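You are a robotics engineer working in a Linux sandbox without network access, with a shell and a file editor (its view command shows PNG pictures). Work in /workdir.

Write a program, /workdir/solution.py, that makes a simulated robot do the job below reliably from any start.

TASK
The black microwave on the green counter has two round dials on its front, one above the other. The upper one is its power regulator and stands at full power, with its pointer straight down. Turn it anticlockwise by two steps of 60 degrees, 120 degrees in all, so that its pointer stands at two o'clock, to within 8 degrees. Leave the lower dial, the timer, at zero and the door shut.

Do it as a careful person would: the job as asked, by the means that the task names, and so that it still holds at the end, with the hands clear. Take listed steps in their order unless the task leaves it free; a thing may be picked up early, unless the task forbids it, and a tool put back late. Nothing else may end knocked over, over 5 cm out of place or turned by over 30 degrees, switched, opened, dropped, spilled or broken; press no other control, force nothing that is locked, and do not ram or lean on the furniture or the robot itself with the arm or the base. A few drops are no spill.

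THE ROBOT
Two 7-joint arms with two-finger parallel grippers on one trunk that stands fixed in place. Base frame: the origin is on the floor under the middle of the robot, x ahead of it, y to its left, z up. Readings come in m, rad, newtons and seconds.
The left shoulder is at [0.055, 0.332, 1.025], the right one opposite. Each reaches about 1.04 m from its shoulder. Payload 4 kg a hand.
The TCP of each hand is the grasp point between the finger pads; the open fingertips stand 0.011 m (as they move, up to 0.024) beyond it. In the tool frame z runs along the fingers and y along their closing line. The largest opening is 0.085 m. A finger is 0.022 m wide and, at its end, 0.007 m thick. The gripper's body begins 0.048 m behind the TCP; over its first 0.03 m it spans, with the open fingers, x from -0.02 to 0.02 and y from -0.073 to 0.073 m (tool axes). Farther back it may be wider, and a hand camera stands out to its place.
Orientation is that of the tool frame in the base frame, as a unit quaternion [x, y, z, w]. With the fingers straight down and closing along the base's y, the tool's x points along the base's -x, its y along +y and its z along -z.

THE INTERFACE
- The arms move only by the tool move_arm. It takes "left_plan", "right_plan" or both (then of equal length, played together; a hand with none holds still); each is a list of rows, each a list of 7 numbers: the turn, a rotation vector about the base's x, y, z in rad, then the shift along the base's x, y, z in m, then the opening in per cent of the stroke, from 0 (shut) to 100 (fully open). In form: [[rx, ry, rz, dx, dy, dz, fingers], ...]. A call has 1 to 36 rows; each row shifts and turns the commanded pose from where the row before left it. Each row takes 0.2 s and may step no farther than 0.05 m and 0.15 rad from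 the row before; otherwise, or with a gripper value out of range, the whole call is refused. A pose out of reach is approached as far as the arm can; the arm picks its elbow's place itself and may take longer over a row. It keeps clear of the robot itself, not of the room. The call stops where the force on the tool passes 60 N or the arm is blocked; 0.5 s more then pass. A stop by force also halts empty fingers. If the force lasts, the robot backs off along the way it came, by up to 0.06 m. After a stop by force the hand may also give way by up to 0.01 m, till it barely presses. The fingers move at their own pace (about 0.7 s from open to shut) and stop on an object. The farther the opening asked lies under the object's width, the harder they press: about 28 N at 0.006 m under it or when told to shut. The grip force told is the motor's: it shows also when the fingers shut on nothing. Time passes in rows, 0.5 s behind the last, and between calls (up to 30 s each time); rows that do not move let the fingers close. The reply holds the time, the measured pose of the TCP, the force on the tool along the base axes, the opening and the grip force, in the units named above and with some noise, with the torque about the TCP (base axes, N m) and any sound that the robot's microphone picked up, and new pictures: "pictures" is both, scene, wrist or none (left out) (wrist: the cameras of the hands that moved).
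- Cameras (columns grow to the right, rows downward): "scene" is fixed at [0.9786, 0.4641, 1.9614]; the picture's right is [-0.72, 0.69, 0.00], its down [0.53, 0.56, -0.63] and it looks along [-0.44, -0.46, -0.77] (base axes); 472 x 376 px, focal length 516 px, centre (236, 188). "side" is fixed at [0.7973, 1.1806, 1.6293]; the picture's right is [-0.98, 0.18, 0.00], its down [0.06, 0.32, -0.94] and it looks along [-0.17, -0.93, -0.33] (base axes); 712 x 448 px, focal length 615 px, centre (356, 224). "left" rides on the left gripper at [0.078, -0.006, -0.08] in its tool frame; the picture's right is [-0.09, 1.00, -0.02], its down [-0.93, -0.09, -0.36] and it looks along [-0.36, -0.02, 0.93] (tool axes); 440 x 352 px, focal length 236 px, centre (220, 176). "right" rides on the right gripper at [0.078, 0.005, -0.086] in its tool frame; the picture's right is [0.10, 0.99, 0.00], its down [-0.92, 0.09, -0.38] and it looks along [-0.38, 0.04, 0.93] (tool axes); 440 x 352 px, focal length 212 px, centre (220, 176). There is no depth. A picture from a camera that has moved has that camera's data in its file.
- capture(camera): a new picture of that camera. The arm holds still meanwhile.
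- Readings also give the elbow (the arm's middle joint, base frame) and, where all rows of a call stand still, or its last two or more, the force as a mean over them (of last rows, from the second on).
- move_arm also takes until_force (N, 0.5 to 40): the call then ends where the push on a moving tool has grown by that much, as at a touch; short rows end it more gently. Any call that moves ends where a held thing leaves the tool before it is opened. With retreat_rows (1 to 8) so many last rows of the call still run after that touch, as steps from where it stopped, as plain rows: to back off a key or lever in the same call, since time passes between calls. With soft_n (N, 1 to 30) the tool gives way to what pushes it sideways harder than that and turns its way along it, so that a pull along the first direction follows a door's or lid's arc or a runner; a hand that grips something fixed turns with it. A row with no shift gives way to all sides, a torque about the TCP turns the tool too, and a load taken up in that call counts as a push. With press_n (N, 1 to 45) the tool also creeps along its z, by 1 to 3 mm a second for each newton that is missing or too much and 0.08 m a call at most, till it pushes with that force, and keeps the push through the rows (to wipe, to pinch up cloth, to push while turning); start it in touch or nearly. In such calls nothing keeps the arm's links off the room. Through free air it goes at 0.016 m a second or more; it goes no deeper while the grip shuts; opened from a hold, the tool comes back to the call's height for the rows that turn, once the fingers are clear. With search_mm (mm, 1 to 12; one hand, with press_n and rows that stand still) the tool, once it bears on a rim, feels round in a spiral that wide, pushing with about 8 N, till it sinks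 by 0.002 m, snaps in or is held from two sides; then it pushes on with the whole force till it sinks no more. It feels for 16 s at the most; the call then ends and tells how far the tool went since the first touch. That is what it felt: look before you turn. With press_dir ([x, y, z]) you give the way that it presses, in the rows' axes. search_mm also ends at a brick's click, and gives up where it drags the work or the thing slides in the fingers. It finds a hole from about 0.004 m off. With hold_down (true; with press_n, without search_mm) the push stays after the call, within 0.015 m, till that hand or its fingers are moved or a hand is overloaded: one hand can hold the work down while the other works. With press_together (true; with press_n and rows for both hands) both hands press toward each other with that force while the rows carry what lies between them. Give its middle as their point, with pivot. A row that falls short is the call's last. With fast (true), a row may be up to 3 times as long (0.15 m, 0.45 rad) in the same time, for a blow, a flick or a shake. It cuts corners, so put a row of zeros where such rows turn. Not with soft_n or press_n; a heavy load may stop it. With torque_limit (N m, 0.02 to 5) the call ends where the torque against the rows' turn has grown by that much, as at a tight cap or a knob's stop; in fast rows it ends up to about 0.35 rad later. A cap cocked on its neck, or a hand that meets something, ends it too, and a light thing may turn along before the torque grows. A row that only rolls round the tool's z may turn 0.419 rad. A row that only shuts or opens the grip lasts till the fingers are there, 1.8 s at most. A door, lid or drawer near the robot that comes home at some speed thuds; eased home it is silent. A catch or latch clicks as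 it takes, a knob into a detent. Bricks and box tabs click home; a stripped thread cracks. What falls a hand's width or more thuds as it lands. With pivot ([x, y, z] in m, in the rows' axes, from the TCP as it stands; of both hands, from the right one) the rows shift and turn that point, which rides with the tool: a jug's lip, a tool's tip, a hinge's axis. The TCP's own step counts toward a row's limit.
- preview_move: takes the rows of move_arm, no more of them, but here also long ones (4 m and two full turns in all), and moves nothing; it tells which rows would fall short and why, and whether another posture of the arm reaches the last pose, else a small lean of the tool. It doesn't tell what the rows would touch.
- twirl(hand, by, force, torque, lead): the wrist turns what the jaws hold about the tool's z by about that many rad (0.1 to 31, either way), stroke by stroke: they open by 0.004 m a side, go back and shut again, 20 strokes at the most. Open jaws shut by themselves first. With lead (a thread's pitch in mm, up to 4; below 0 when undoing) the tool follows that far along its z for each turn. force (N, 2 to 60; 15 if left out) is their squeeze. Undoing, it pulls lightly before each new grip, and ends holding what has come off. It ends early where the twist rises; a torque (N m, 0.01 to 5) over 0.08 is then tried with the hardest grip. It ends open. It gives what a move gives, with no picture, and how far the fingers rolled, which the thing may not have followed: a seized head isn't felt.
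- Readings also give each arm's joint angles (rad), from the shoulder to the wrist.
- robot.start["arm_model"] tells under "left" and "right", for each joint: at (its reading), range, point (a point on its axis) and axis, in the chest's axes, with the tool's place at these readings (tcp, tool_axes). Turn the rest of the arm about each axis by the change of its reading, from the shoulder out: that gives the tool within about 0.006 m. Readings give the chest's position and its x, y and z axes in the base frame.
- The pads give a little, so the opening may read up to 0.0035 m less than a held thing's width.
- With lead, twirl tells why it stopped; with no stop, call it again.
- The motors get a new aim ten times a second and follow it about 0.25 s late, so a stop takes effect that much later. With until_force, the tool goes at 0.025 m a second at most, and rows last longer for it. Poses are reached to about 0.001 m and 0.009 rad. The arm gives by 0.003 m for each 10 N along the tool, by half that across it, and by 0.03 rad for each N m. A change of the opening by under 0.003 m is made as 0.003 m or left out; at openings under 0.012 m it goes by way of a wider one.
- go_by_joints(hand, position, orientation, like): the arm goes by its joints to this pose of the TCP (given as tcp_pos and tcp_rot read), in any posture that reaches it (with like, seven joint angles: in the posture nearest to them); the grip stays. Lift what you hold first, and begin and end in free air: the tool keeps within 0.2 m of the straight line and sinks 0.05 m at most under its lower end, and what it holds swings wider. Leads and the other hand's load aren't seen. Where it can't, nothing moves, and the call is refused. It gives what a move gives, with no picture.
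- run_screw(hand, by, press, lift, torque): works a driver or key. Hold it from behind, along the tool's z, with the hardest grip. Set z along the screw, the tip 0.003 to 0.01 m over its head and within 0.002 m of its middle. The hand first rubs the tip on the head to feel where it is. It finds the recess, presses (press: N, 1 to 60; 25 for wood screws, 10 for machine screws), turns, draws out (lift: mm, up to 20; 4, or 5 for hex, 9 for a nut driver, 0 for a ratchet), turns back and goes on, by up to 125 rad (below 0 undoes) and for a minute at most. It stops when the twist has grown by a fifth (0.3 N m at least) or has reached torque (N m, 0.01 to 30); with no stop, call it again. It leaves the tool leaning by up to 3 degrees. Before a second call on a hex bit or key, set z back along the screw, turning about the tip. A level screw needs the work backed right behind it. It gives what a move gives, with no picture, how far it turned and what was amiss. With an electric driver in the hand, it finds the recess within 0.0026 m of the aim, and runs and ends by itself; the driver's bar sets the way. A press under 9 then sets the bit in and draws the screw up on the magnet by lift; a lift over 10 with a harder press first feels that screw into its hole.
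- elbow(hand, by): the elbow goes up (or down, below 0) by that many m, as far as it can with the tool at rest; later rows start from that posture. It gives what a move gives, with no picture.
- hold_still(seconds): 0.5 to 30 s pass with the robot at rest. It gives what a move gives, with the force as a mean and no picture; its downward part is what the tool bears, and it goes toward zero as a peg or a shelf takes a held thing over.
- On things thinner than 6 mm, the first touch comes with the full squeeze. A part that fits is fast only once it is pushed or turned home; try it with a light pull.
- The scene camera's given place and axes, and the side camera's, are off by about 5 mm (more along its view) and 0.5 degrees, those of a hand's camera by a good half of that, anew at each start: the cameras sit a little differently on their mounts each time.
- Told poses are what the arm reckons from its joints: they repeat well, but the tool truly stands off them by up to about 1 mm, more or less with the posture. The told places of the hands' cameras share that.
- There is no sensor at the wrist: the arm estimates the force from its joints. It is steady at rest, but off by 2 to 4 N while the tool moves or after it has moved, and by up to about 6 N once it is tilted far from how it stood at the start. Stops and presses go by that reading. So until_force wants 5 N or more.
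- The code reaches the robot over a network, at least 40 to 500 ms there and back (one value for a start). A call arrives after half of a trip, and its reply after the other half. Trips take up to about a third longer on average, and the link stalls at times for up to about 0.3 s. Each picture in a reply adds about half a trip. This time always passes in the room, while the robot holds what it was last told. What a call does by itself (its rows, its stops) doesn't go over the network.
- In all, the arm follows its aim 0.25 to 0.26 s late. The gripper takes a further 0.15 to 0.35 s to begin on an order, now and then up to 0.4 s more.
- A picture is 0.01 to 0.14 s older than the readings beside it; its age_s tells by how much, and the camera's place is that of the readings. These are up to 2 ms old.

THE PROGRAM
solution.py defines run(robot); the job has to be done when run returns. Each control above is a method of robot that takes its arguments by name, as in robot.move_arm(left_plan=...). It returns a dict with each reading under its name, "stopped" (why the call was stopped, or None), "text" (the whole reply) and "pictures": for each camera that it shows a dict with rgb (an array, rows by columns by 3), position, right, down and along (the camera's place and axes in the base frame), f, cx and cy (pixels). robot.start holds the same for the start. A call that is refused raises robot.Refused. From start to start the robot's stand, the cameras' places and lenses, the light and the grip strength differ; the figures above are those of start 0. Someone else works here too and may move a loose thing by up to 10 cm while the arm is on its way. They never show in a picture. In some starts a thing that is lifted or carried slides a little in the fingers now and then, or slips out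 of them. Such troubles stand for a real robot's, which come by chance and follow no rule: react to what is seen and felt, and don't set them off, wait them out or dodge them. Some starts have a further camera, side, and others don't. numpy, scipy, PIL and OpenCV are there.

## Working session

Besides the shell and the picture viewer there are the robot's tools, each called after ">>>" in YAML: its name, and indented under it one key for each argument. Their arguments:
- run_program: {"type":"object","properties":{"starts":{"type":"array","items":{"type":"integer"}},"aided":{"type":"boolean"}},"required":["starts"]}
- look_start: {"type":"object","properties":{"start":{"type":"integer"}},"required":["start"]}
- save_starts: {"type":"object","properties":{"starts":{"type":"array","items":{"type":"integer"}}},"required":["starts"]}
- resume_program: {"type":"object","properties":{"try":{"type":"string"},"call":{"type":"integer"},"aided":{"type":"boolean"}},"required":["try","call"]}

Start 0 reads:
time_s: 0.0
left_tcp_pos: [0.3738, 0.3356, 1.1298]
left_tcp_rot: [0.0, 1.0, 0.0, 0.0]
left_ft_force: [0.0, 0.0, 0.0]
left_moment: [0.0, 0.0, 0.0]
left_finger_gap: 0.0852
left_finger_force: 0.1
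left_joint angles: [-1.255, 0.393, -1.733, 1.566, 0.387, 1.637, 2.676]
left_elbow: [0.0958, 0.482, 1.4161]
right_tcp_pos: [0.3742, -0.3354, 1.1295]
right_tcp_rot: [-0.001, 1.0, -0.001, 0.001]
right_ft_force: [0.0, 0.0, 0.0]
right_moment: [0.0, 0.0, 0.0]
right_finger_gap: 0.0852
right_finger_force: 0.1
right_joint angles: [-1.909, -0.375, -1.339, 1.567, -0.367, 1.656, -2.587]
right_elbow: [0.1042, -0.1759, 1.414]
chest position: [0.0001, -0.0003, 1.0248]
chest axes: [[1.0, 0.0, 0.0], [0.0, 1.0, 0.0], [0.0, 0.0, 1.0]]
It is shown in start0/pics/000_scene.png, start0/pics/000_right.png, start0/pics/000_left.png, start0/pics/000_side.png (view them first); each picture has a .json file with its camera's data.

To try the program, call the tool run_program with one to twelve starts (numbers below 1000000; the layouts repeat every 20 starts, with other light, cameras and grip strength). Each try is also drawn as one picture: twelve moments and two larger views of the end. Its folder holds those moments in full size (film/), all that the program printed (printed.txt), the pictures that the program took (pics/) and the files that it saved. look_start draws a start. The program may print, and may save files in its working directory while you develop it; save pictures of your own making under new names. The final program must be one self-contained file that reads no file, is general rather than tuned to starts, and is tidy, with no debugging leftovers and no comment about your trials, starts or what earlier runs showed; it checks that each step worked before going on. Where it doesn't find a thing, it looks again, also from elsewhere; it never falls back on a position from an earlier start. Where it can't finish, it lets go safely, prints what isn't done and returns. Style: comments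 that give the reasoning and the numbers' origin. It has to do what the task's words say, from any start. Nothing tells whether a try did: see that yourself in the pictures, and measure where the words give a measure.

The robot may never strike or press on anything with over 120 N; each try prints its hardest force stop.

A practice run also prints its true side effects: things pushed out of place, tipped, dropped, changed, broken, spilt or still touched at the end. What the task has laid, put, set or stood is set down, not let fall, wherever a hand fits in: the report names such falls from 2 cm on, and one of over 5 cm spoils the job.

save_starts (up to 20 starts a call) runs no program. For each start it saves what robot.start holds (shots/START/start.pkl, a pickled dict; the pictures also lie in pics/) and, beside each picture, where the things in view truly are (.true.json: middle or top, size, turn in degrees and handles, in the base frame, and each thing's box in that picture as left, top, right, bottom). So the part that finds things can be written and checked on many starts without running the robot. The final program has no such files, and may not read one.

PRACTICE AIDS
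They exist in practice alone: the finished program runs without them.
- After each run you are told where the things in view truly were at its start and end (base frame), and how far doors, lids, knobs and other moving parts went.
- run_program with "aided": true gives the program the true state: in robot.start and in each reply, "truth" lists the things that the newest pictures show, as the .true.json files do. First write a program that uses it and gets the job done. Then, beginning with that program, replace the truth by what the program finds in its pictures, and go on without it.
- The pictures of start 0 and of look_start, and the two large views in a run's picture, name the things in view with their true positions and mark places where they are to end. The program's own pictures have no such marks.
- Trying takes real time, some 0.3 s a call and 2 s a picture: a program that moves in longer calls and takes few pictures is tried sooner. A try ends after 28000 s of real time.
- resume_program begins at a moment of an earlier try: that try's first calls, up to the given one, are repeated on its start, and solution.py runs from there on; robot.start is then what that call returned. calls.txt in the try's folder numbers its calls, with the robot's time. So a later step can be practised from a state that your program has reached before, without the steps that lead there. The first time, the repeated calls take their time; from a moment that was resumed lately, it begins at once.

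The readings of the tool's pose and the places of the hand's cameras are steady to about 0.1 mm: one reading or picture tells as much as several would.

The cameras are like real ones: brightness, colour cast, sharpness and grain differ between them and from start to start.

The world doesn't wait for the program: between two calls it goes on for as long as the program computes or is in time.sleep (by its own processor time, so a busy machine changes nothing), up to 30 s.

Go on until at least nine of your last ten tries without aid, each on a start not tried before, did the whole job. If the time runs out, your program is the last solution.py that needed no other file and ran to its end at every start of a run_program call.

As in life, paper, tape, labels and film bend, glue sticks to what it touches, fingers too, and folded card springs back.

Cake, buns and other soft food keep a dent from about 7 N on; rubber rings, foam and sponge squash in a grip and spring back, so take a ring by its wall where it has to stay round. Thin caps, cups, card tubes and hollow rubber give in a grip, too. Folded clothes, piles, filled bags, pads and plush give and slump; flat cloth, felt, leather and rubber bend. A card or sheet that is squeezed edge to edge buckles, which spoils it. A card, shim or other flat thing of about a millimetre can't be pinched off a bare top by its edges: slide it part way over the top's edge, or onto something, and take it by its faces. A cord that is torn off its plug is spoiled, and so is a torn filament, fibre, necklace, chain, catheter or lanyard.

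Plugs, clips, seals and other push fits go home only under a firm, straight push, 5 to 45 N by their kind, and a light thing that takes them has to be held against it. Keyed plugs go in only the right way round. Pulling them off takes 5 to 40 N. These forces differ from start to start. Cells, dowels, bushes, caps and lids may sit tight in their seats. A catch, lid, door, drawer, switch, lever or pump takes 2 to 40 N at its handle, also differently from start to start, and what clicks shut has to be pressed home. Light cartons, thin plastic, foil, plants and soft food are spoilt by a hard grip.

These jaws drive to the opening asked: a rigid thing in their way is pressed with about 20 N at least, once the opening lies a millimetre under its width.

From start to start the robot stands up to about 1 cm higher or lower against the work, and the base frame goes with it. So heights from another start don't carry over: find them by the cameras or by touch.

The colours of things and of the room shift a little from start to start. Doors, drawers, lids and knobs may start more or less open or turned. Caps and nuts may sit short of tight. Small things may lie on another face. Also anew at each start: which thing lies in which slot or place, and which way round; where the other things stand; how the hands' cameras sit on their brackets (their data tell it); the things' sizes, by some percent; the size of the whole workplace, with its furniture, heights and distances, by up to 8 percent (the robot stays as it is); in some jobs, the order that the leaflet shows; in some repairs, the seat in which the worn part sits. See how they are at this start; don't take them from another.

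```bash
cd /workdir; ls -laR . | head -50; cat start0/pics/*.json; nproc; python3 -c "import sys,numpy,scipy,cv2;print(sys.version,numpy.__version__,scipy.__version__,cv2.__version__)"
```

```text
.:
total 16
drwxr-xr-x  4 agent agent 4096 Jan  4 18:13 .
drwxr-xr-x 22 root  root  4096 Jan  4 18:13 ..
drwxr-xr-x  2 agent agent 4096 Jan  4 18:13 pics
drwxr-xr-x  3 agent agent 4096 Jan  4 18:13 start0

./pics:
total 8
drwxr-xr-x 2 agent agent 4096 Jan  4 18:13 .
drwxr-xr-x 4 agent agent 4096 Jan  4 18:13 ..

./start0:
total 12
drwxr-xr-x 3 agent agent 4096 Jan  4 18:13 .
drwxr-xr-x 4 agent agent 4096 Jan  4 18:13 ..
drwxr-xr-x 2 agent agent 4096 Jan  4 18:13 pics

./start0/pics:
total 984
drwxr-xr-x 2 agent agent   4096 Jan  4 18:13 .
drwxr-xr-x 3 agent agent   4096 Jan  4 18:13 ..
-rw-r--r-- 1 agent agent    196 Jan  1  1970 000_left.json
-rw-r--r-- 1 agent agent 164625 Jan  1  1970 000_left.png
-rw-r--r-- 1 agent agent    199 Jan  1  1970 000_right.json
-rw-r--r-- 1 agent agent 204294 Jan  1  1970 000_right.png
-rw-r--r-- 1 agent agent    198 Jan  1  1970 000_scene.json
-rw-r--r-- 1 agent agent 233707 Jan  1  1970 000_scene.png
-rw-r--r-- 1 agent agent    198 Jan  1  1970 000_side.json
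-rw-r--r-- 1 agent agent 372203 Jan  1  1970 000_side.png
{"position": [0.2961, 0.3311, 1.2098], "right": [0.0852, 0.9962, 0.0155], "down": [0.93, -0.0851, 0.3577], "along": [0.3576, -0.0159, -0.9337], "f": 235.7, "cx": 220.0, "cy": 176.0, "age_s": 0.02}{"position": [0.297, -0.3304, 1.2148], "right": [-0.1038, 0.9946, -0.0016], "down": [0.9201, 0.0965, 0.3798], "along": [0.3779, 0.0379, -0.9251], "f": 212.5, "cx": 220.0, "cy": 176.0, "age_s": 0.052}{"position": [0.9786, 0.4641, 1.9614], "right": [-0.7244, 0.6894, 0.0], "down": [0.5334, 0.5605, -0.6335], "along": [-0.4367, -0.4589, -0.7738], "f": 516.5, "cx": 236.0, "cy": 188.0, "age_s": 0.095}{"position": [0.7973, 1.1806, 1.6293], "right": [-0.9829, 0.1839, 0.0], "down": [0.0604, 0.3227, -0.9446], "along": [-0.1737, -0.9285, -0.3283], "f": 615.4, "cx": 356.0, "cy": 224.0, "age_s": 0.082}2
3.13.15 (main, Aug  5 2026, 12:25:43) [GCC 15.3.0] 2.3.5 1.16.1 4.12.0
```

View /workdir/start0/pics/000_scene.png

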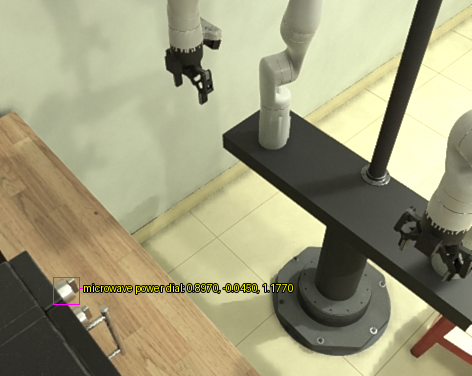

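View /workdir/start0/pics/000_right.png

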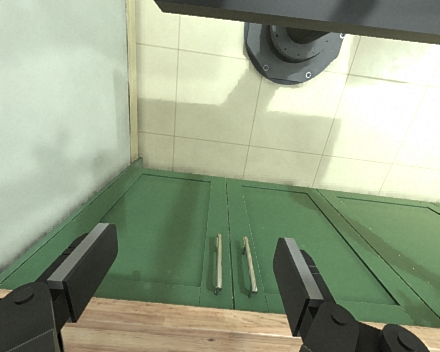

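View /workdir/start0/pics/000_left.png

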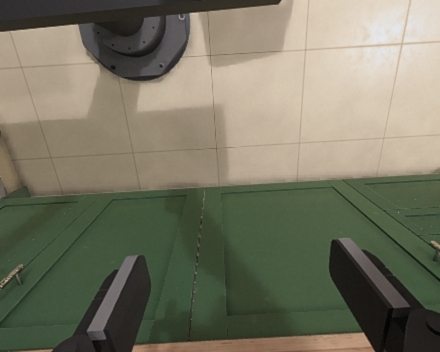

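View /workdir/start0/pics/000_side.png

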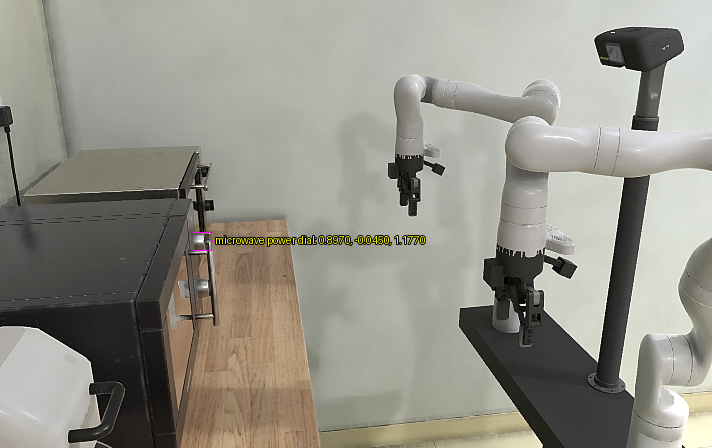

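>>> save_starts:
  starts: [0,1,2,3,4,5,6,7,8,9,10,11,12,13,14,15,16,17,18,19]

```text
shots/0: start.pkl, pics/000_scene.true.json, pics/000_right.true.json, pics/000_left.true.json, pics/000_side.true.json
shots/1: start.pkl, pics/000_scene.true.json, pics/000_right.true.json, pics/000_left.true.json, pics/000_side.true.json
shots/2: start.pkl, pics/000_scene.true.json, pics/000_right.true.json, pics/000_left.true.json, pics/000_side.true.json
shots/3: start.pkl, pics/000_scene.true.json, pics/000_right.true.json, pics/000_left.true.json, pics/000_side.true.json
shots/4: start.pkl, pics/000_scene.true.json, pics/000_right.true.json, pics/000_left.true.json, pics/000_side.true.json
shots/5: start.pkl, pics/000_scene.true.json, pics/000_right.true.json, pics/000_left.true.json, pics/000_side.true.json
shots/6: start.pkl, pics/000_scene.true.json, pics/000_right.true.json, pics/000_left.true.json, pics/000_side.true.json
shots/7: start.pkl, pics/000_scene.true.json, pics/000_right.true.json, pics/000_left.true.json, pics/000_side.true.json
shots/8: start.pkl, pics/000_scene.true.json, pics/000_right.true.json, pics/000_left.true.json, pics/000_side.true.json
shots/9: start.pkl, pics/000_scene.true.json, pics/000_right.true.json, pics/000_left.true.json, pics/000_side.true.json
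shots/10: start.pkl, pics/000_scene.true.json, pics/000_right.true.json, pics/000_left.true.json, pics/000_side.true.json
shots/11: start.pkl, pics/000_scene.true.json, pics/000_right.true.json, pics/000_left.true.json, pics/000_side.true.json
shots/12: start.pkl, pics/000_scene.true.json, pics/000_right.true.json, pics/000_left.true.json, pics/000_side.true.json
shots/13: start.pkl, pics/000_scene.true.json, pics/000_right.true.json, pics/000_left.true.json, pics/000_side.true.json
shots/14: start.pkl, pics/000_scene.true.json, pics/000_right.true.json, pics/000_left.true.json, pics/000_side.true.json
shots/15: start.pkl, pics/000_scene.true.json, pics/000_right.true.json, pics/000_left.true.json, pics/000_side.true.json
shots/16: start.pkl, pics/000_scene.true.json, pics/000_right.true.json, pics/000_left.true.json, pics/000_side.true.json
shots/17: start.pkl, pics/000_scene.true.json, pics/000_right.true.json, pics/000_left.true.json, pics/000_side.true.json
shots/18: start.pkl, pics/000_scene.true.json, pics/000_right.true.json, pics/000_left.true.json, pics/000_side.true.json
shots/19: start.pkl, pics/000_scene.true.json, pics/000_right.true.json, pics/000_left.true.json, pics/000_side.true.json
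```

```bash
cd /workdir; ls shots/0 shots/0/pics; for i in $(seq 0 19); do echo $i; cat shots/$i/pics/000_scene.true.json; echo; cat shots/$i/pics/000_side.true.json; echo; done; python3 -c "
import pickle
s=pickle.load(open('shots/0/start.pkl','rb'))
for k,v in s.items():
    if k!='pictures': print(k,v)
print({k:list(v) for k,v in s['pictures'].items()})
"
```

```text
shots/0:
pics
start.pkl

shots/0/pics:
000_left.json
000_left.png
000_left.true.json
000_right.json
000_right.png
000_right.true.json
000_scene.json
000_scene.png
000_scene.true.json
000_side.json
000_side.png
000_side.true.json
0
{"time_s": 0.0, "things": [{"name": "microwave power dial", "centre": [0.897, -0.045, 1.177], "handles": [[0.897, -0.045, 1.177]], "moves": "turns", "axis": [1.0, -0.03, 0.0], "pivot": [0.911, -0.046, 1.177], "now": 180.0, "shut_open": [0.0, 180.0], "box": [53, 277, 79, 304]}]}
{"time_s": 0.0, "things": [{"name": "microwave power dial", "centre": [0.897, -0.045, 1.177], "handles": [[0.897, -0.045, 1.177]], "moves": "turns", "axis": [1.0, -0.03, 0.0], "pivot": [0.911, -0.046, 1.177], "now": 180.0, "shut_open": [0.0, 180.0], "box": [193, 232, 211, 250]}]}
1
{"time_s": 0.0, "things": [{"name": "microwave power dial", "centre": [0.853, -0.09, 1.034], "handles": [[0.853, -0.09, 1.034]], "moves": "turns", "axis": [0.99, -0.1, 0.0], "pivot": [0.866, -0.091, 1.034], "now": 180.0, "shut_open": [0.0, 180.0], "box": [38, 293, 66, 324]}]}
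{"time_s": 0.0, "things": [{"name": "microwave power dial", "centre": [0.853, -0.09, 1.034], "handles": [[0.853, -0.09, 1.034]], "moves": "turns", "axis": [0.99, -0.1, 0.0], "pivot": [0.866, -0.091, 1.034], "now": 180.0, "shut_open": [0.0, 180.0], "box": [207, 293, 235, 321]}]}
2
{"time_s": 0.0, "things": [{"name": "microwave power dial", "centre": [0.905, -0.085, 1.15], "handles": [[0.905, -0.085, 1.15]], "moves": "turns", "axis": [1.0, -0.08, 0.0], "pivot": [0.919, -0.086, 1.15], "now": 180.0, "shut_open": [0.0, 180.0], "box": [111, 161, 129, 180]}]}
{"time_s": 0.0, "things": [{"name": "microwave power dial", "centre": [0.905, -0.085, 1.15], "handles": [[0.905, -0.085, 1.15]], "moves": "turns", "axis": [1.0, -0.08, 0.0], "pivot": [0.919, -0.086, 1.15], "now": 180.0, "shut_open": [0.0, 180.0], "box": [485, 248, 513, 277]}]}
3
{"time_s": 0.0, "things": [{"name": "microwave power dial", "centre": [0.876, 0.012, 1.179], "handles": [[0.876, 0.012, 1.179]], "moves": "turns", "axis": [1.0, 0.01, 0.0], "pivot": [0.89, 0.013, 1.179], "now": 180.0, "shut_open": [0.0, 180.0], "box": [51, 204, 78, 230]}]}
{"time_s": 0.0, "things": [{"name": "microwave power dial", "centre": [0.876, 0.012, 1.179], "handles": [[0.876, 0.012, 1.179]], "moves": "turns", "axis": [1.0, 0.01, 0.0], "pivot": [0.89, 0.013, 1.179], "now": 180.0, "shut_open": [0.0, 180.0], "box": [212, 257, 231, 278]}]}
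4
{"time_s": 0.0, "things": [{"name": "microwave power dial", "centre": [0.854, -0.002, 1.17], "handles": [[0.854, -0.002, 1.17]], "moves": "turns", "axis": [1.0, 0.0, 0.0], "pivot": [0.868, -0.002, 1.17], "now": 180.0, "shut_open": [0.0, 180.0], "box": [396, 276, 429, 309]}, {"name": "dial", "centre": [0.766, 0.502, 1.014], "moves": "turns", "axis": [0.0, 0.0, -1.0], "pivot": [0.766, 0.502, 1.005], "now": 0.0, "shut_open": [0.0, 355.0], "box": [427, 122, 460, 150]}, {"name": "kitchen timer", "centre": [0.766, 0.502, 0.982], "size": [0.066, 0.066, 0.037], "yaw": -99.0, "tilt": 0, "foot_top_z": [0.963, 1.0], "box": [423, 138, 456, 160]}, {"name": "microwave door", "centre": [0.882, 0.243, 1.114], "handles": [[0.828, 0.088, 1.114]], "moves": "turns", "axis": [0.0, 0.0, -1.0], "pivot": [0.867, 0.426, 1.107], "now": 0.0, "shut_open": [0.0, 100.0], "box": [394, 187, 472, 313]}]}
{"time_s": 0.0, "things": [{"name": "microwave power dial", "centre": [0.854, -0.002, 1.17], "handles": [[0.854, -0.002, 1.17]], "moves": "turns", "axis": [1.0, 0.0, 0.0], "pivot": [0.868, -0.002, 1.17], "now": 180.0, "shut_open": [0.0, 180.0], "box": [499, 294, 531, 327]}, {"name": "dial", "centre": [0.766, 0.502, 1.014], "moves": "turns", "axis": [0.0, 0.0, -1.0], "pivot": [0.766, 0.502, 1.005], "now": 0.0, "shut_open": [0.0, 355.0], "box": [292, 306, 324, 328]}, {"name": "kitchen timer", "centre": [0.766, 0.502, 0.982], "size": [0.066, 0.066, 0.037], "yaw": -99.0, "tilt": 0, "foot_top_z": [0.963, 1.0], "box": [292, 323, 324, 344]}, {"name": "microwave door", "centre": [0.882, 0.243, 1.114], "handles": [[0.828, 0.088, 1.114]], "moves": "turns", "axis": [0.0, 0.0, -1.0], "pivot": [0.867, 0.426, 1.107], "now": 0.0, "shut_open": [0.0, 100.0], "box": [368, 207, 508, 412]}]}
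5
{"time_s": 0.0, "things": [{"name": "microwave power dial", "centre": [0.843, -0.106, 1.182], "handles": [[0.843, -0.106, 1.182]], "moves": "turns", "axis": [1.0, -0.08, 0.0], "pivot": [0.857, -0.107, 1.182], "now": 180.0, "shut_open": [0.0, 180.0], "box": [337, 271, 353, 289]}, {"name": "dial", "centre": [0.797, 0.412, 1.026], "moves": "turns", "axis": [0.0, 0.0, -1.0], "pivot": [0.797, 0.412, 1.018], "now": 0.0, "shut_open": [0.0, 355.0], "box": [398, 157, 421, 178]}]}
{"time_s": 0.0, "things": [{"name": "microwave power dial", "centre": [0.843, -0.106, 1.182], "handles": [[0.843, -0.106, 1.182]], "moves": "turns", "axis": [1.0, -0.08, 0.0], "pivot": [0.857, -0.107, 1.182], "now": 180.0, "shut_open": [0.0, 180.0], "box": [106, 263, 128, 289]}, {"name": "dial", "centre": [0.797, 0.412, 1.026], "moves": "turns", "axis": [0.0, 0.0, -1.0], "pivot": [0.797, 0.412, 1.018], "now": 0.0, "shut_open": [0.0, 355.0]}]}
6
{"time_s": 0.0, "things": [{"name": "microwave power dial", "centre": [0.866, 0.054, 1.01], "handles": [[0.866, 0.054, 1.01]], "moves": "turns", "axis": [1.0, 0.09, 0.0], "pivot": [0.879, 0.055, 1.01], "now": 180.0, "shut_open": [0.0, 180.0], "box": [395, 271, 420, 296]}]}
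{"time_s": 0.0, "things": [{"name": "microwave power dial", "centre": [0.866, 0.054, 1.01], "handles": [[0.866, 0.054, 1.01]], "moves": "turns", "axis": [1.0, 0.09, 0.0], "pivot": [0.879, 0.055, 1.01], "now": 180.0, "shut_open": [0.0, 180.0], "box": [103, 312, 135, 342]}]}
7
{"time_s": 0.0, "things": [{"name": "microwave power dial", "centre": [0.909, -0.034, 1.024], "handles": [[0.909, -0.034, 1.024]], "moves": "turns", "axis": [1.0, -0.06, 0.0], "pivot": [0.922, -0.034, 1.024], "now": 180.0, "shut_open": [0.0, 180.0], "box": [51, 312, 78, 339]}]}
{"time_s": 0.0, "things": [{"name": "microwave power dial", "centre": [0.909, -0.034, 1.024], "handles": [[0.909, -0.034, 1.024]], "moves": "turns", "axis": [1.0, -0.06, 0.0], "pivot": [0.922, -0.034, 1.024], "now": 180.0, "shut_open": [0.0, 180.0], "box": [133, 289, 160, 315]}]}
8
{"time_s": 0.0, "things": [{"name": "microwave power dial", "centre": [0.859, -0.125, 1.162], "handles": [[0.858, -0.125, 1.162]], "moves": "turns", "axis": [1.0, -0.1, 0.0], "pivot": [0.873, -0.127, 1.162], "now": 180.0, "shut_open": [0.0, 180.0], "box": [76, 308, 104, 337]}]}
{"time_s": 0.0, "things": [{"name": "microwave power dial", "centre": [0.859, -0.125, 1.162], "handles": [[0.858, -0.125, 1.162]], "moves": "turns", "axis": [1.0, -0.1, 0.0], "pivot": [0.873, -0.127, 1.162], "now": 180.0, "shut_open": [0.0, 180.0], "box": [184, 283, 205, 302]}]}
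9
{"time_s": 0.0, "things": [{"name": "microwave power dial", "centre": [0.834, 0.07, 1.015], "handles": [[0.834, 0.07, 1.015]], "moves": "turns", "axis": [1.0, 0.07, 0.0], "pivot": [0.847, 0.071, 1.015], "now": 180.0, "shut_open": [0.0, 180.0], "box": [65, 277, 92, 304]}]}
{"time_s": 0.0, "things": [{"name": "microwave power dial", "centre": [0.834, 0.07, 1.015], "handles": [[0.834, 0.07, 1.015]], "moves": "turns", "axis": [1.0, 0.07, 0.0], "pivot": [0.847, 0.071, 1.015], "now": 180.0, "shut_open": [0.0, 180.0], "box": [158, 295, 186, 322]}]}
10
{"time_s": 0.0, "things": [{"name": "microwave power dial", "centre": [0.882, -0.016, 1.051], "handles": [[0.882, -0.016, 1.051]], "moves": "turns", "axis": [1.0, -0.02, 0.0], "pivot": [0.895, -0.017, 1.051], "now": 180.0, "shut_open": [0.0, 180.0], "box": [45, 263, 72, 290]}]}
{"time_s": 0.0, "things": [{"name": "microwave power dial", "centre": [0.882, -0.016, 1.051], "handles": [[0.882, -0.016, 1.051]], "moves": "turns", "axis": [1.0, -0.02, 0.0], "pivot": [0.895, -0.017, 1.051], "now": 180.0, "shut_open": [0.0, 180.0], "box": [171, 292, 200, 320]}]}
11
{"time_s": 0.0, "things": [{"name": "microwave power dial", "centre": [0.842, 0.1, 1.041], "handles": [[0.842, 0.1, 1.041]], "moves": "turns", "axis": [1.0, 0.09, 0.0], "pivot": [0.855, 0.101, 1.041], "now": 180.0, "shut_open": [0.0, 180.0], "box": [69, 309, 99, 340]}]}
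{"time_s": 0.0, "things": [{"name": "microwave power dial", "centre": [0.842, 0.1, 1.041], "handles": [[0.842, 0.1, 1.041]], "moves": "turns", "axis": [1.0, 0.09, 0.0], "pivot": [0.855, 0.101, 1.041], "now": 180.0, "shut_open": [0.0, 180.0], "box": [204, 277, 224, 298]}]}
12
{"time_s": 0.0, "things": [{"name": "microwave power dial", "centre": [0.886, 0.058, 1.049], "handles": [[0.886, 0.058, 1.049]], "moves": "turns", "axis": [1.0, 0.05, 0.0], "pivot": [0.899, 0.058, 1.049], "now": 180.0, "shut_open": [0.0, 180.0], "box": [77, 325, 105, 354]}]}
{"time_s": 0.0, "things": [{"name": "microwave power dial", "centre": [0.886, 0.058, 1.049], "handles": [[0.886, 0.058, 1.049]], "moves": "turns", "axis": [1.0, 0.05, 0.0], "pivot": [0.899, 0.058, 1.049], "now": 180.0, "shut_open": [0.0, 180.0], "box": [187, 282, 208, 304]}]}
13
{"time_s": 0.0, "things": [{"name": "microwave power dial", "centre": [0.845, -0.01, 1.134], "handles": [[0.845, -0.01, 1.134]], "moves": "turns", "axis": [1.0, 0.03, 0.0], "pivot": [0.859, -0.009, 1.134], "now": 180.0, "shut_open": [0.0, 180.0], "box": [379, 285, 409, 322]}]}
{"time_s": 0.0, "things": [{"name": "microwave power dial", "centre": [0.845, -0.01, 1.134], "handles": [[0.845, -0.01, 1.134]], "moves": "turns", "axis": [1.0, 0.03, 0.0], "pivot": [0.859, -0.009, 1.134], "now": 180.0, "shut_open": [0.0, 180.0], "box": [113, 311, 147, 342]}]}
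14
{"time_s": 0.0, "things": [{"name": "microwave power dial", "centre": [0.855, 0.103, 1.037], "handles": [[0.855, 0.103, 1.037]], "moves": "turns", "axis": [0.99, 0.1, 0.0], "pivot": [0.868, 0.104, 1.037], "now": 180.0, "shut_open": [0.0, 180.0], "box": [59, 279, 85, 306]}]}
{"time_s": 0.0, "things": [{"name": "microwave power dial", "centre": [0.855, 0.103, 1.037], "handles": [[0.855, 0.103, 1.037]], "moves": "turns", "axis": [0.99, 0.1, 0.0], "pivot": [0.868, 0.104, 1.037], "now": 180.0, "shut_open": [0.0, 180.0], "box": [260, 256, 286, 284]}]}
15
{"time_s": 0.0, "things": [{"name": "microwave power dial", "centre": [0.852, -0.028, 1.136], "handles": [[0.852, -0.028, 1.136]], "moves": "turns", "axis": [1.0, -0.02, 0.0], "pivot": [0.866, -0.028, 1.136], "now": 180.0, "shut_open": [0.0, 180.0], "box": [399, 240, 429, 267]}]}
{"time_s": 0.0, "things": [{"name": "microwave power dial", "centre": [0.852, -0.028, 1.136], "handles": [[0.852, -0.028, 1.136]], "moves": "turns", "axis": [1.0, -0.02, 0.0], "pivot": [0.866, -0.028, 1.136], "now": 180.0, "shut_open": [0.0, 180.0], "box": [121, 319, 156, 360]}]}
16
{"time_s": 0.0, "things": [{"name": "microwave power dial", "centre": [0.855, 0.021, 1.127], "handles": [[0.855, 0.021, 1.127]], "moves": "turns", "axis": [1.0, -0.01, 0.0], "pivot": [0.869, 0.021, 1.127], "now": 180.0, "shut_open": [0.0, 180.0], "box": [376, 318, 403, 348]}]}
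{"time_s": 0.0, "things": [{"name": "microwave power dial", "centre": [0.855, 0.021, 1.127], "handles": [[0.855, 0.021, 1.127]], "moves": "turns", "axis": [1.0, -0.01, 0.0], "pivot": [0.869, 0.021, 1.127], "now": 180.0, "shut_open": [0.0, 180.0], "box": [101, 319, 136, 359]}]}
17
{"time_s": 0.0, "things": [{"name": "microwave power dial", "centre": [0.835, 0.041, 1.026], "handles": [[0.835, 0.041, 1.026]], "moves": "turns", "axis": [1.0, 0.08, 0.0], "pivot": [0.848, 0.042, 1.026], "now": 180.0, "shut_open": [0.0, 180.0], "box": [85, 326, 111, 354]}]}
{"time_s": 0.0, "things": [{"name": "microwave power dial", "centre": [0.835, 0.041, 1.026], "handles": [[0.835, 0.041, 1.026]], "moves": "turns", "axis": [1.0, 0.08, 0.0], "pivot": [0.848, 0.042, 1.026], "now": 180.0, "shut_open": [0.0, 180.0], "box": [529, 285, 557, 313]}]}
18
{"time_s": 0.0, "things": [{"name": "microwave power dial", "centre": [0.862, 0.037, 1.16], "handles": [[0.862, 0.037, 1.16]], "moves": "turns", "axis": [1.0, 0.0, 0.0], "pivot": [0.876, 0.037, 1.16], "now": 180.0, "shut_open": [0.0, 180.0], "box": [33, 250, 63, 278]}]}
{"time_s": 0.0, "things": [{"name": "microwave power dial", "centre": [0.862, 0.037, 1.16], "handles": [[0.862, 0.037, 1.16]], "moves": "turns", "axis": [1.0, 0.0, 0.0], "pivot": [0.876, 0.037, 1.16], "now": 180.0, "shut_open": [0.0, 180.0], "box": [469, 244, 498, 274]}]}
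19
{"time_s": 0.0, "things": [{"name": "microwave power dial", "centre": [0.837, 0.049, 1.179], "handles": [[0.837, 0.049, 1.179]], "moves": "turns", "axis": [1.0, 0.09, 0.0], "pivot": [0.851, 0.05, 1.179], "now": 180.0, "shut_open": [0.0, 180.0], "box": [71, 274, 98, 301]}]}
{"time_s": 0.0, "things": [{"name": "microwave power dial", "centre": [0.837, 0.049, 1.179], "handles": [[0.837, 0.049, 1.179]], "moves": "turns", "axis": [1.0, 0.09, 0.0], "pivot": [0.851, 0.05, 1.179], "now": 180.0, "shut_open": [0.0, 180.0], "box": [135, 247, 163, 274]}]}
stopped None
text time_s: 0.0
left_tcp_pos: [0.3738, 0.3356, 1.1298]
left_tcp_rot: [0.0, 1.0, 0.0, 0.0]
left_ft_force: [0.0, 0.0, 0.0]
left_moment: [0.0, 0.0, 0.0]
left_finger_gap: 0.0852
left_finger_force: 0.1
left_joint angles: [-1.255, 0.393, -1.733, 1.566, 0.387, 1.637, 2.676]
left_elbow: [0.0958, 0.482, 1.4161]
right_tcp_pos: [0.3742, -0.3354, 1.1295]
right_tcp_rot: [-0.001, 1.0, -0.001, 0.001]
right_ft_force: [0.0, 0.0, 0.0]
right_moment: [0.0, 0.0, 0.0]
right_finger_gap: 0.0852
right_finger_force: 0.1
right_joint angles: [-1.909, -0.375, -1.339, 1.567, -0.367, 1.656, -2.587]
right_elbow: [0.1042, -0.1759, 1.414]
chest position: [0.0001, -0.0003, 1.0248]
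chest axes: [[1.0, 0.0, 0.0], [0.0, 1.0, 0.0], [0.0, 0.0, 1.0]]
time_s 0.0
left_tcp_pos [0.3738, 0.3356, 1.1298]
left_tcp_rot [0.0, 1.0, 0.0, 0.0]
left_ft_force [0.0, 0.0, 0.0]
left_moment [0.0, 0.0, 0.0]
left_finger_gap 0.0852
left_finger_force 0.1
left_joint angles [-1.255, 0.393, -1.733, 1.566, 0.387, 1.637, 2.676]
left_elbow [0.0958, 0.482, 1.4161]
right_tcp_pos [0.3742, -0.3354, 1.1295]
right_tcp_rot [-0.001, 1.0, -0.001, 0.001]
right_ft_force [0.0, 0.0, 0.0]
right_moment [0.0, 0.0, 0.0]
right_finger_gap 0.0852
right_finger_force 0.1
right_joint angles [-1.909, -0.375, -1.339, 1.567, -0.367, 1.656, -2.587]
right_elbow [0.1042, -0.1759, 1.414]
chest position [0.0001, -0.0003, 1.0248]
chest axes [[1.0, 0.0, 0.0], [0.0, 1.0, 0.0], [0.0, 0.0, 1.0]]
arm_model {'left': {'at': [-1.25472, 0.39305, -1.73294, 1.56626, 0.38834, 1.6366, 2.67646], 'range': [[-3.05433, 3.05433], [-2.19911, 2.19911], [-3.05433, 3.05433], [0.03491, 2.53073], [-3.05433, 3.05433], [-2.04204, 2.04204], [-3.05433, 3.05433]], 'point': [[0.06, 0.33, -0.1284], [0.0549, 0.3317, 0.0], [0.0739, 0.4102, 0.1943], [0.0962, 0.4816, 0.3911], [0.2793, 0.3833, 0.4073], [0.3737, 0.3358, 0.4143], [0.3737, 0.3356, 0.2468]], 'axis': [[0.0, 0.0, -1.0], [-0.9504, 0.3109, 0.0], [0.1191, 0.3641, 0.9237], [0.4369, 0.8162, -0.378], [0.8921, -0.4469, 0.0661], [0.4479, 0.8941, -0.0003], [0.0002, -0.0004, -1.0]], 'slides': [False, False, False, False, False, False, False], 'tcp': [0.3737, 0.3355, 0.1048], 'tool_axes': [[-1.0, -0.0008, -0.0002], [-0.0008, 1.0, -0.0004], [0.0002, -0.0004, -1.0]]}, 'right': {'at': [-1.90974, -0.37559, -1.33954, 1.56731, -0.36634, 1.65562, -2.5864], 'range': [[-3.05433, 3.05433], [-2.19911, 2.19911], [-3.05433, 3.05433], [0.03491, 2.53073], [-3.05433, 3.05433], [-2.04204, 2.04204], [-3.05433, 3.05433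]], 'point': [[0.06, -0.33, -0.1284], [0.0549, -0.3282, 0.0], [0.0746, -0.2533, 0.1957], [0.1035, -0.1756, 0.3892], [0.2835, -0.2798, 0.4051], [0.3733, -0.3351, 0.4143], [0.3738, -0.3352, 0.2469]], 'axis': [[0.0, 0.0, 1.0], [0.9431, -0.3326, 0.0], [-0.122, -0.3459, -0.9303], [0.5174, 0.7778, -0.357], [-0.8474, 0.5237, -0.0873], [0.5257, 0.8507, -0.0001], [-0.0021, 0.0014, 1.0]], 'slides': [False, False, False, False, False, False, False], 'tcp': [0.3741, -0.3354, 0.1048], 'tool_axes': [[-1.0, -0.0018, -0.0021], [-0.0018, 1.0, -0.0014], [0.0021, -0.0014, -1.0]]}}
{'scene': ['position', 'right', 'down', 'along', 'f', 'cx', 'cy', 'age_s', 'rgb'], 'right': ['position', 'right', 'down', 'along', 'f', 'cx', 'cy', 'age_s', 'rgb'], 'left': ['position', 'right', 'down', 'along', 'f', 'cx', 'cy', 'age_s', 'rgb'], 'side': ['position', 'right', 'down', 'along', 'f', 'cx', 'cy', 'age_s', 'rgb']}
```

```bash
cd /workdir; cat > mont.py <<'E'
import pickle,numpy as np,cv2,sys
from PIL import Image
def mont(ims,cols,w,h,fn):
    rows=(len(ims)+cols-1)//cols
    M=np.zeros((rows*h,cols*w,3),np.uint8)
    for i,(t,im) in enumerate(ims):
        s=min(w/im.shape[1],h/im.shape[0])
        r=cv2.resize(im,None,fx=s,fy=s,interpolation=cv2.INTER_CUBIC if s>1 else cv2.INTER_AREA)[:h,:w].copy()
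        cv2.putText(r,str(t),(3,14),0,0.5,(255,0,255),1)
        M[i//cols*h:i//cols*h+r.shape[0],i%cols*w:i%cols*w+r.shape[1]]=r
    Image.fromarray(M).save(fn)
if __name__=='__main__':
  for cam in ['scene','side']:
    ims=[]
    for i in range(20):
        s=pickle.load(open(f'shots/{i}/start.pkl','rb'))
        if cam in s['pictures']:
            p=s['pictures'][cam]; ims.append((i,p['rgb'])); print(i,cam,p['position'],p['along'],p['f'],p['rgb'].shape,s['left_tcp_pos'],s['right_tcp_pos'])
    mont(ims,5,400,300,f'/tmp/{cam}.png')
E
python3 mont.py
```

```text
0 scene [0.9786 0.4641 1.9614] [-0.4367 -0.4589 -0.7738] 516.5 (376, 472, 3) [0.3738, 0.3356, 1.1298] [0.3742, -0.3354, 1.1295]
1 scene [0.9592 0.4392 1.5579] [-0.5119 -0.6396 -0.5735] 516.5 (376, 472, 3) [0.3601, 0.1094, 1.1896] [0.3846, -0.2532, 1.1855]
2 scene [0.0356 0.6029 1.9534] [ 0.4613 -0.6303 -0.6245] 516.5 (376, 472, 3) [0.3627, 0.1007, 1.2601] [0.3229, -0.1922, 1.2599]
3 scene [0.8005 0.6673 1.8499] [-0.242  -0.6596 -0.7116] 516.5 (376, 472, 3) [0.3734, 0.3353, 1.1286] [0.3738, -0.3354, 1.1297]
4 scene [ 0.8427 -0.4324  1.8441] [-0.3475  0.5185 -0.7813] 516.5 (376, 472, 3) [0.4993, 0.3352, 1.1296] [0.3365, -0.1685, 1.2798]
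5 scene [ 0.9494 -0.6541  2.2865] [-0.341   0.452  -0.8242] 516.5 (376, 472, 3) [0.3733, 0.3354, 1.1291] [0.3736, -0.3359, 1.1291]
6 scene [ 0.7668 -0.4651  1.7086] [-0.2279  0.6596 -0.7163] 516.5 (376, 472, 3) [0.3385, 0.1646, 1.1995] [0.4244, -0.1756, 1.1201]
7 scene [0.9015 0.4321 1.714 ] [-0.4012 -0.5646 -0.7213] 484.4 (376, 472, 3) [0.3449, 0.1497, 1.2153] [0.325, -0.1893, 1.2102]
8 scene [0.9917 0.199  1.8735] [-0.5123 -0.3122 -0.8   ] 516.5 (376, 472, 3) [0.3574, 0.1185, 1.2719] [0.3248, -0.1897, 1.2715]
9 scene [0.7536 0.5703 1.6683] [-0.2367 -0.68   -0.6939] 516.5 (376, 472, 3) [0.4008, 0.2252, 1.125] [0.3585, -0.1134, 1.1807]
10 scene [0.7935 0.5347 1.6494] [-0.2732 -0.7034 -0.6562] 489.7 (376, 472, 3) [0.3505, 0.1358, 1.2044] [0.4169, -0.1936, 1.161]
11 scene [0.8055 0.4531 1.7367] [-0.3119 -0.4985 -0.8088] 516.5 (376, 472, 3) [0.3402, 0.1601, 1.1944] [0.364, -0.0958, 1.151]
12 scene [0.8789 0.3888 1.7792] [-0.3731 -0.4552 -0.8084] 492.2 (376, 472, 3) [0.3462, 0.1472, 1.1586] [0.3424, -0.1552, 1.2078]
13 scene [ 0.9413 -0.487   1.6454] [-0.4806  0.6361 -0.6036] 516.5 (376, 472, 3) [0.3463, 0.1462, 1.2439] [0.3571, -0.1173, 1.244]
14 scene [0.7137 0.5608 1.7348] [-0.1642 -0.6425 -0.7485] 516.5 (376, 472, 3) [0.397, 0.2332, 1.1716] [0.3675, -0.0803, 1.197]
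15 scene [ 0.6229 -0.5143  1.7891] [-0.0581  0.6776 -0.7332] 516.5 (376, 472, 3) [0.3575, 0.1173, 1.246] [0.3509, -0.137, 1.2463]
16 scene [ 0.9603 -0.3591  1.7981] [-0.4935  0.4492 -0.7448] 516.5 (376, 472, 3) [0.3303, 0.1802, 1.2647] [0.3459, -0.1476, 1.237]
17 scene [0.8791 0.3755 1.7279] [-0.4184 -0.4469 -0.7907] 513.1 (376, 472, 3) [0.348, 0.1442, 1.1636] [0.3568, -0.1185, 1.209]
18 scene [0.6669 0.6035 1.7584] [-0.1291 -0.7505 -0.6482] 502.9 (376, 472, 3) [0.3327, 0.176, 1.2696] [0.3519, -0.1338, 1.2701]
19 scene [0.8546 0.5414 1.9484] [-0.3494 -0.5288 -0.7735] 516.5 (376, 472, 3) [0.3731, 0.3353, 1.1293] [0.3737, -0.3351, 1.1292]
0 side [0.7973 1.1806 1.6293] [-0.1737 -0.9285 -0.3283] 615.4 (448, 712, 3) [0.3738, 0.3356, 1.1298] [0.3742, -0.3354, 1.1295]
1 side [0.399  0.6015 1.3894] [ 0.3297 -0.9021 -0.2785] 615.4 (448, 712, 3) [0.3601, 0.1094, 1.1896] [0.3846, -0.2532, 1.1855]
2 side [ 0.0875 -0.5793  1.489 ] [ 0.6825  0.6729 -0.2853] 615.4 (448, 712, 3) [0.3627, 0.1007, 1.2601] [0.3229, -0.1922, 1.2599]
3 side [-0.0816  0.9216  1.7341] [ 0.5179 -0.7892 -0.33  ] 615.4 (448, 712, 3) [0.3734, 0.3353, 1.1286] [0.3738, -0.3354, 1.1297]
4 side [ 0.2507 -0.6206  1.4686] [ 0.4808  0.8523 -0.2061] 615.4 (448, 712, 3) [0.4993, 0.3352, 1.1296] [0.3365, -0.1685, 1.2798]
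5 side [0.976  0.7627 1.4869] [-0.5025 -0.8211 -0.2708] 615.4 (448, 712, 3) [0.3733, 0.3354, 1.1291] [0.3736, -0.3359, 1.1291]
6 side [0.5953 0.7265 1.4118] [-0.0337 -0.9271 -0.3733] 615.4 (448, 712, 3) [0.3385, 0.1646, 1.1995] [0.4244, -0.1756, 1.1201]
7 side [0.1181 0.5477 1.3006] [ 0.5577 -0.8133 -0.1656] 615.4 (448, 712, 3) [0.3449, 0.1497, 1.2153] [0.325, -0.1893, 1.2102]
8 side [0.8859 0.9771 1.5181] [-0.28   -0.937  -0.2088] 615.4 (448, 712, 3) [0.3574, 0.1185, 1.2719] [0.3248, -0.1897, 1.2715]
9 side [0.1016 0.6226 1.2522] [ 0.5824 -0.8028 -0.1279] 615.4 (448, 712, 3) [0.4008, 0.2252, 1.125] [0.3585, -0.1134, 1.1807]
10 side [0.1764 0.5765 1.299 ] [ 0.5472 -0.8252 -0.1404] 615.4 (448, 712, 3) [0.3505, 0.1358, 1.2044] [0.4169, -0.1936, 1.161]
11 side [0.0546 0.9665 1.3426] [ 0.4816 -0.8629 -0.153 ] 615.4 (448, 712, 3) [0.3402, 0.1601, 1.1944] [0.364, -0.0958, 1.151]
12 side [0.7274 1.0194 1.6259] [-0.1167 -0.8962 -0.428 ] 615.4 (448, 712, 3) [0.3462, 0.1472, 1.1586] [0.3424, -0.1552, 1.2078]
13 side [0.7008 0.7284 1.3955] [-0.1766 -0.9667 -0.1855] 615.4 (448, 712, 3) [0.3463, 0.1462, 1.2439] [0.3571, -0.1173, 1.244]
14 side [0.0997 0.573  1.4388] [ 0.7155 -0.6043 -0.3505] 615.4 (448, 712, 3) [0.397, 0.2332, 1.1716] [0.3675, -0.0803, 1.197]
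15 side [0.9036 0.5907 1.5258] [-0.4285 -0.8112 -0.3979] 615.4 (448, 712, 3) [0.3575, 0.1173, 1.246] [0.3509, -0.137, 1.2463]
16 side [0.8542 0.6928 1.4592] [-0.3796 -0.8737 -0.3044] 615.4 (448, 712, 3) [0.3303, 0.1802, 1.2647] [0.3459, -0.1476, 1.237]
17 side [ 0.1485 -0.4936  1.3992] [ 0.5421  0.7865 -0.296 ] 615.4 (448, 712, 3) [0.348, 0.1442, 1.1636] [0.3568, -0.1185, 1.209]
18 side [ 0.1804 -0.5509  1.5386] [ 0.554   0.7583 -0.3435] 615.4 (448, 712, 3) [0.3327, 0.176, 1.2696] [0.3519, -0.1338, 1.2701]
19 side [0.6946 0.8817 1.4684] [-0.1643 -0.946  -0.2795] 615.4 (448, 712, 3) [0.3731, 0.3353, 1.1293] [0.3737, -0.3351, 1.1292]
```

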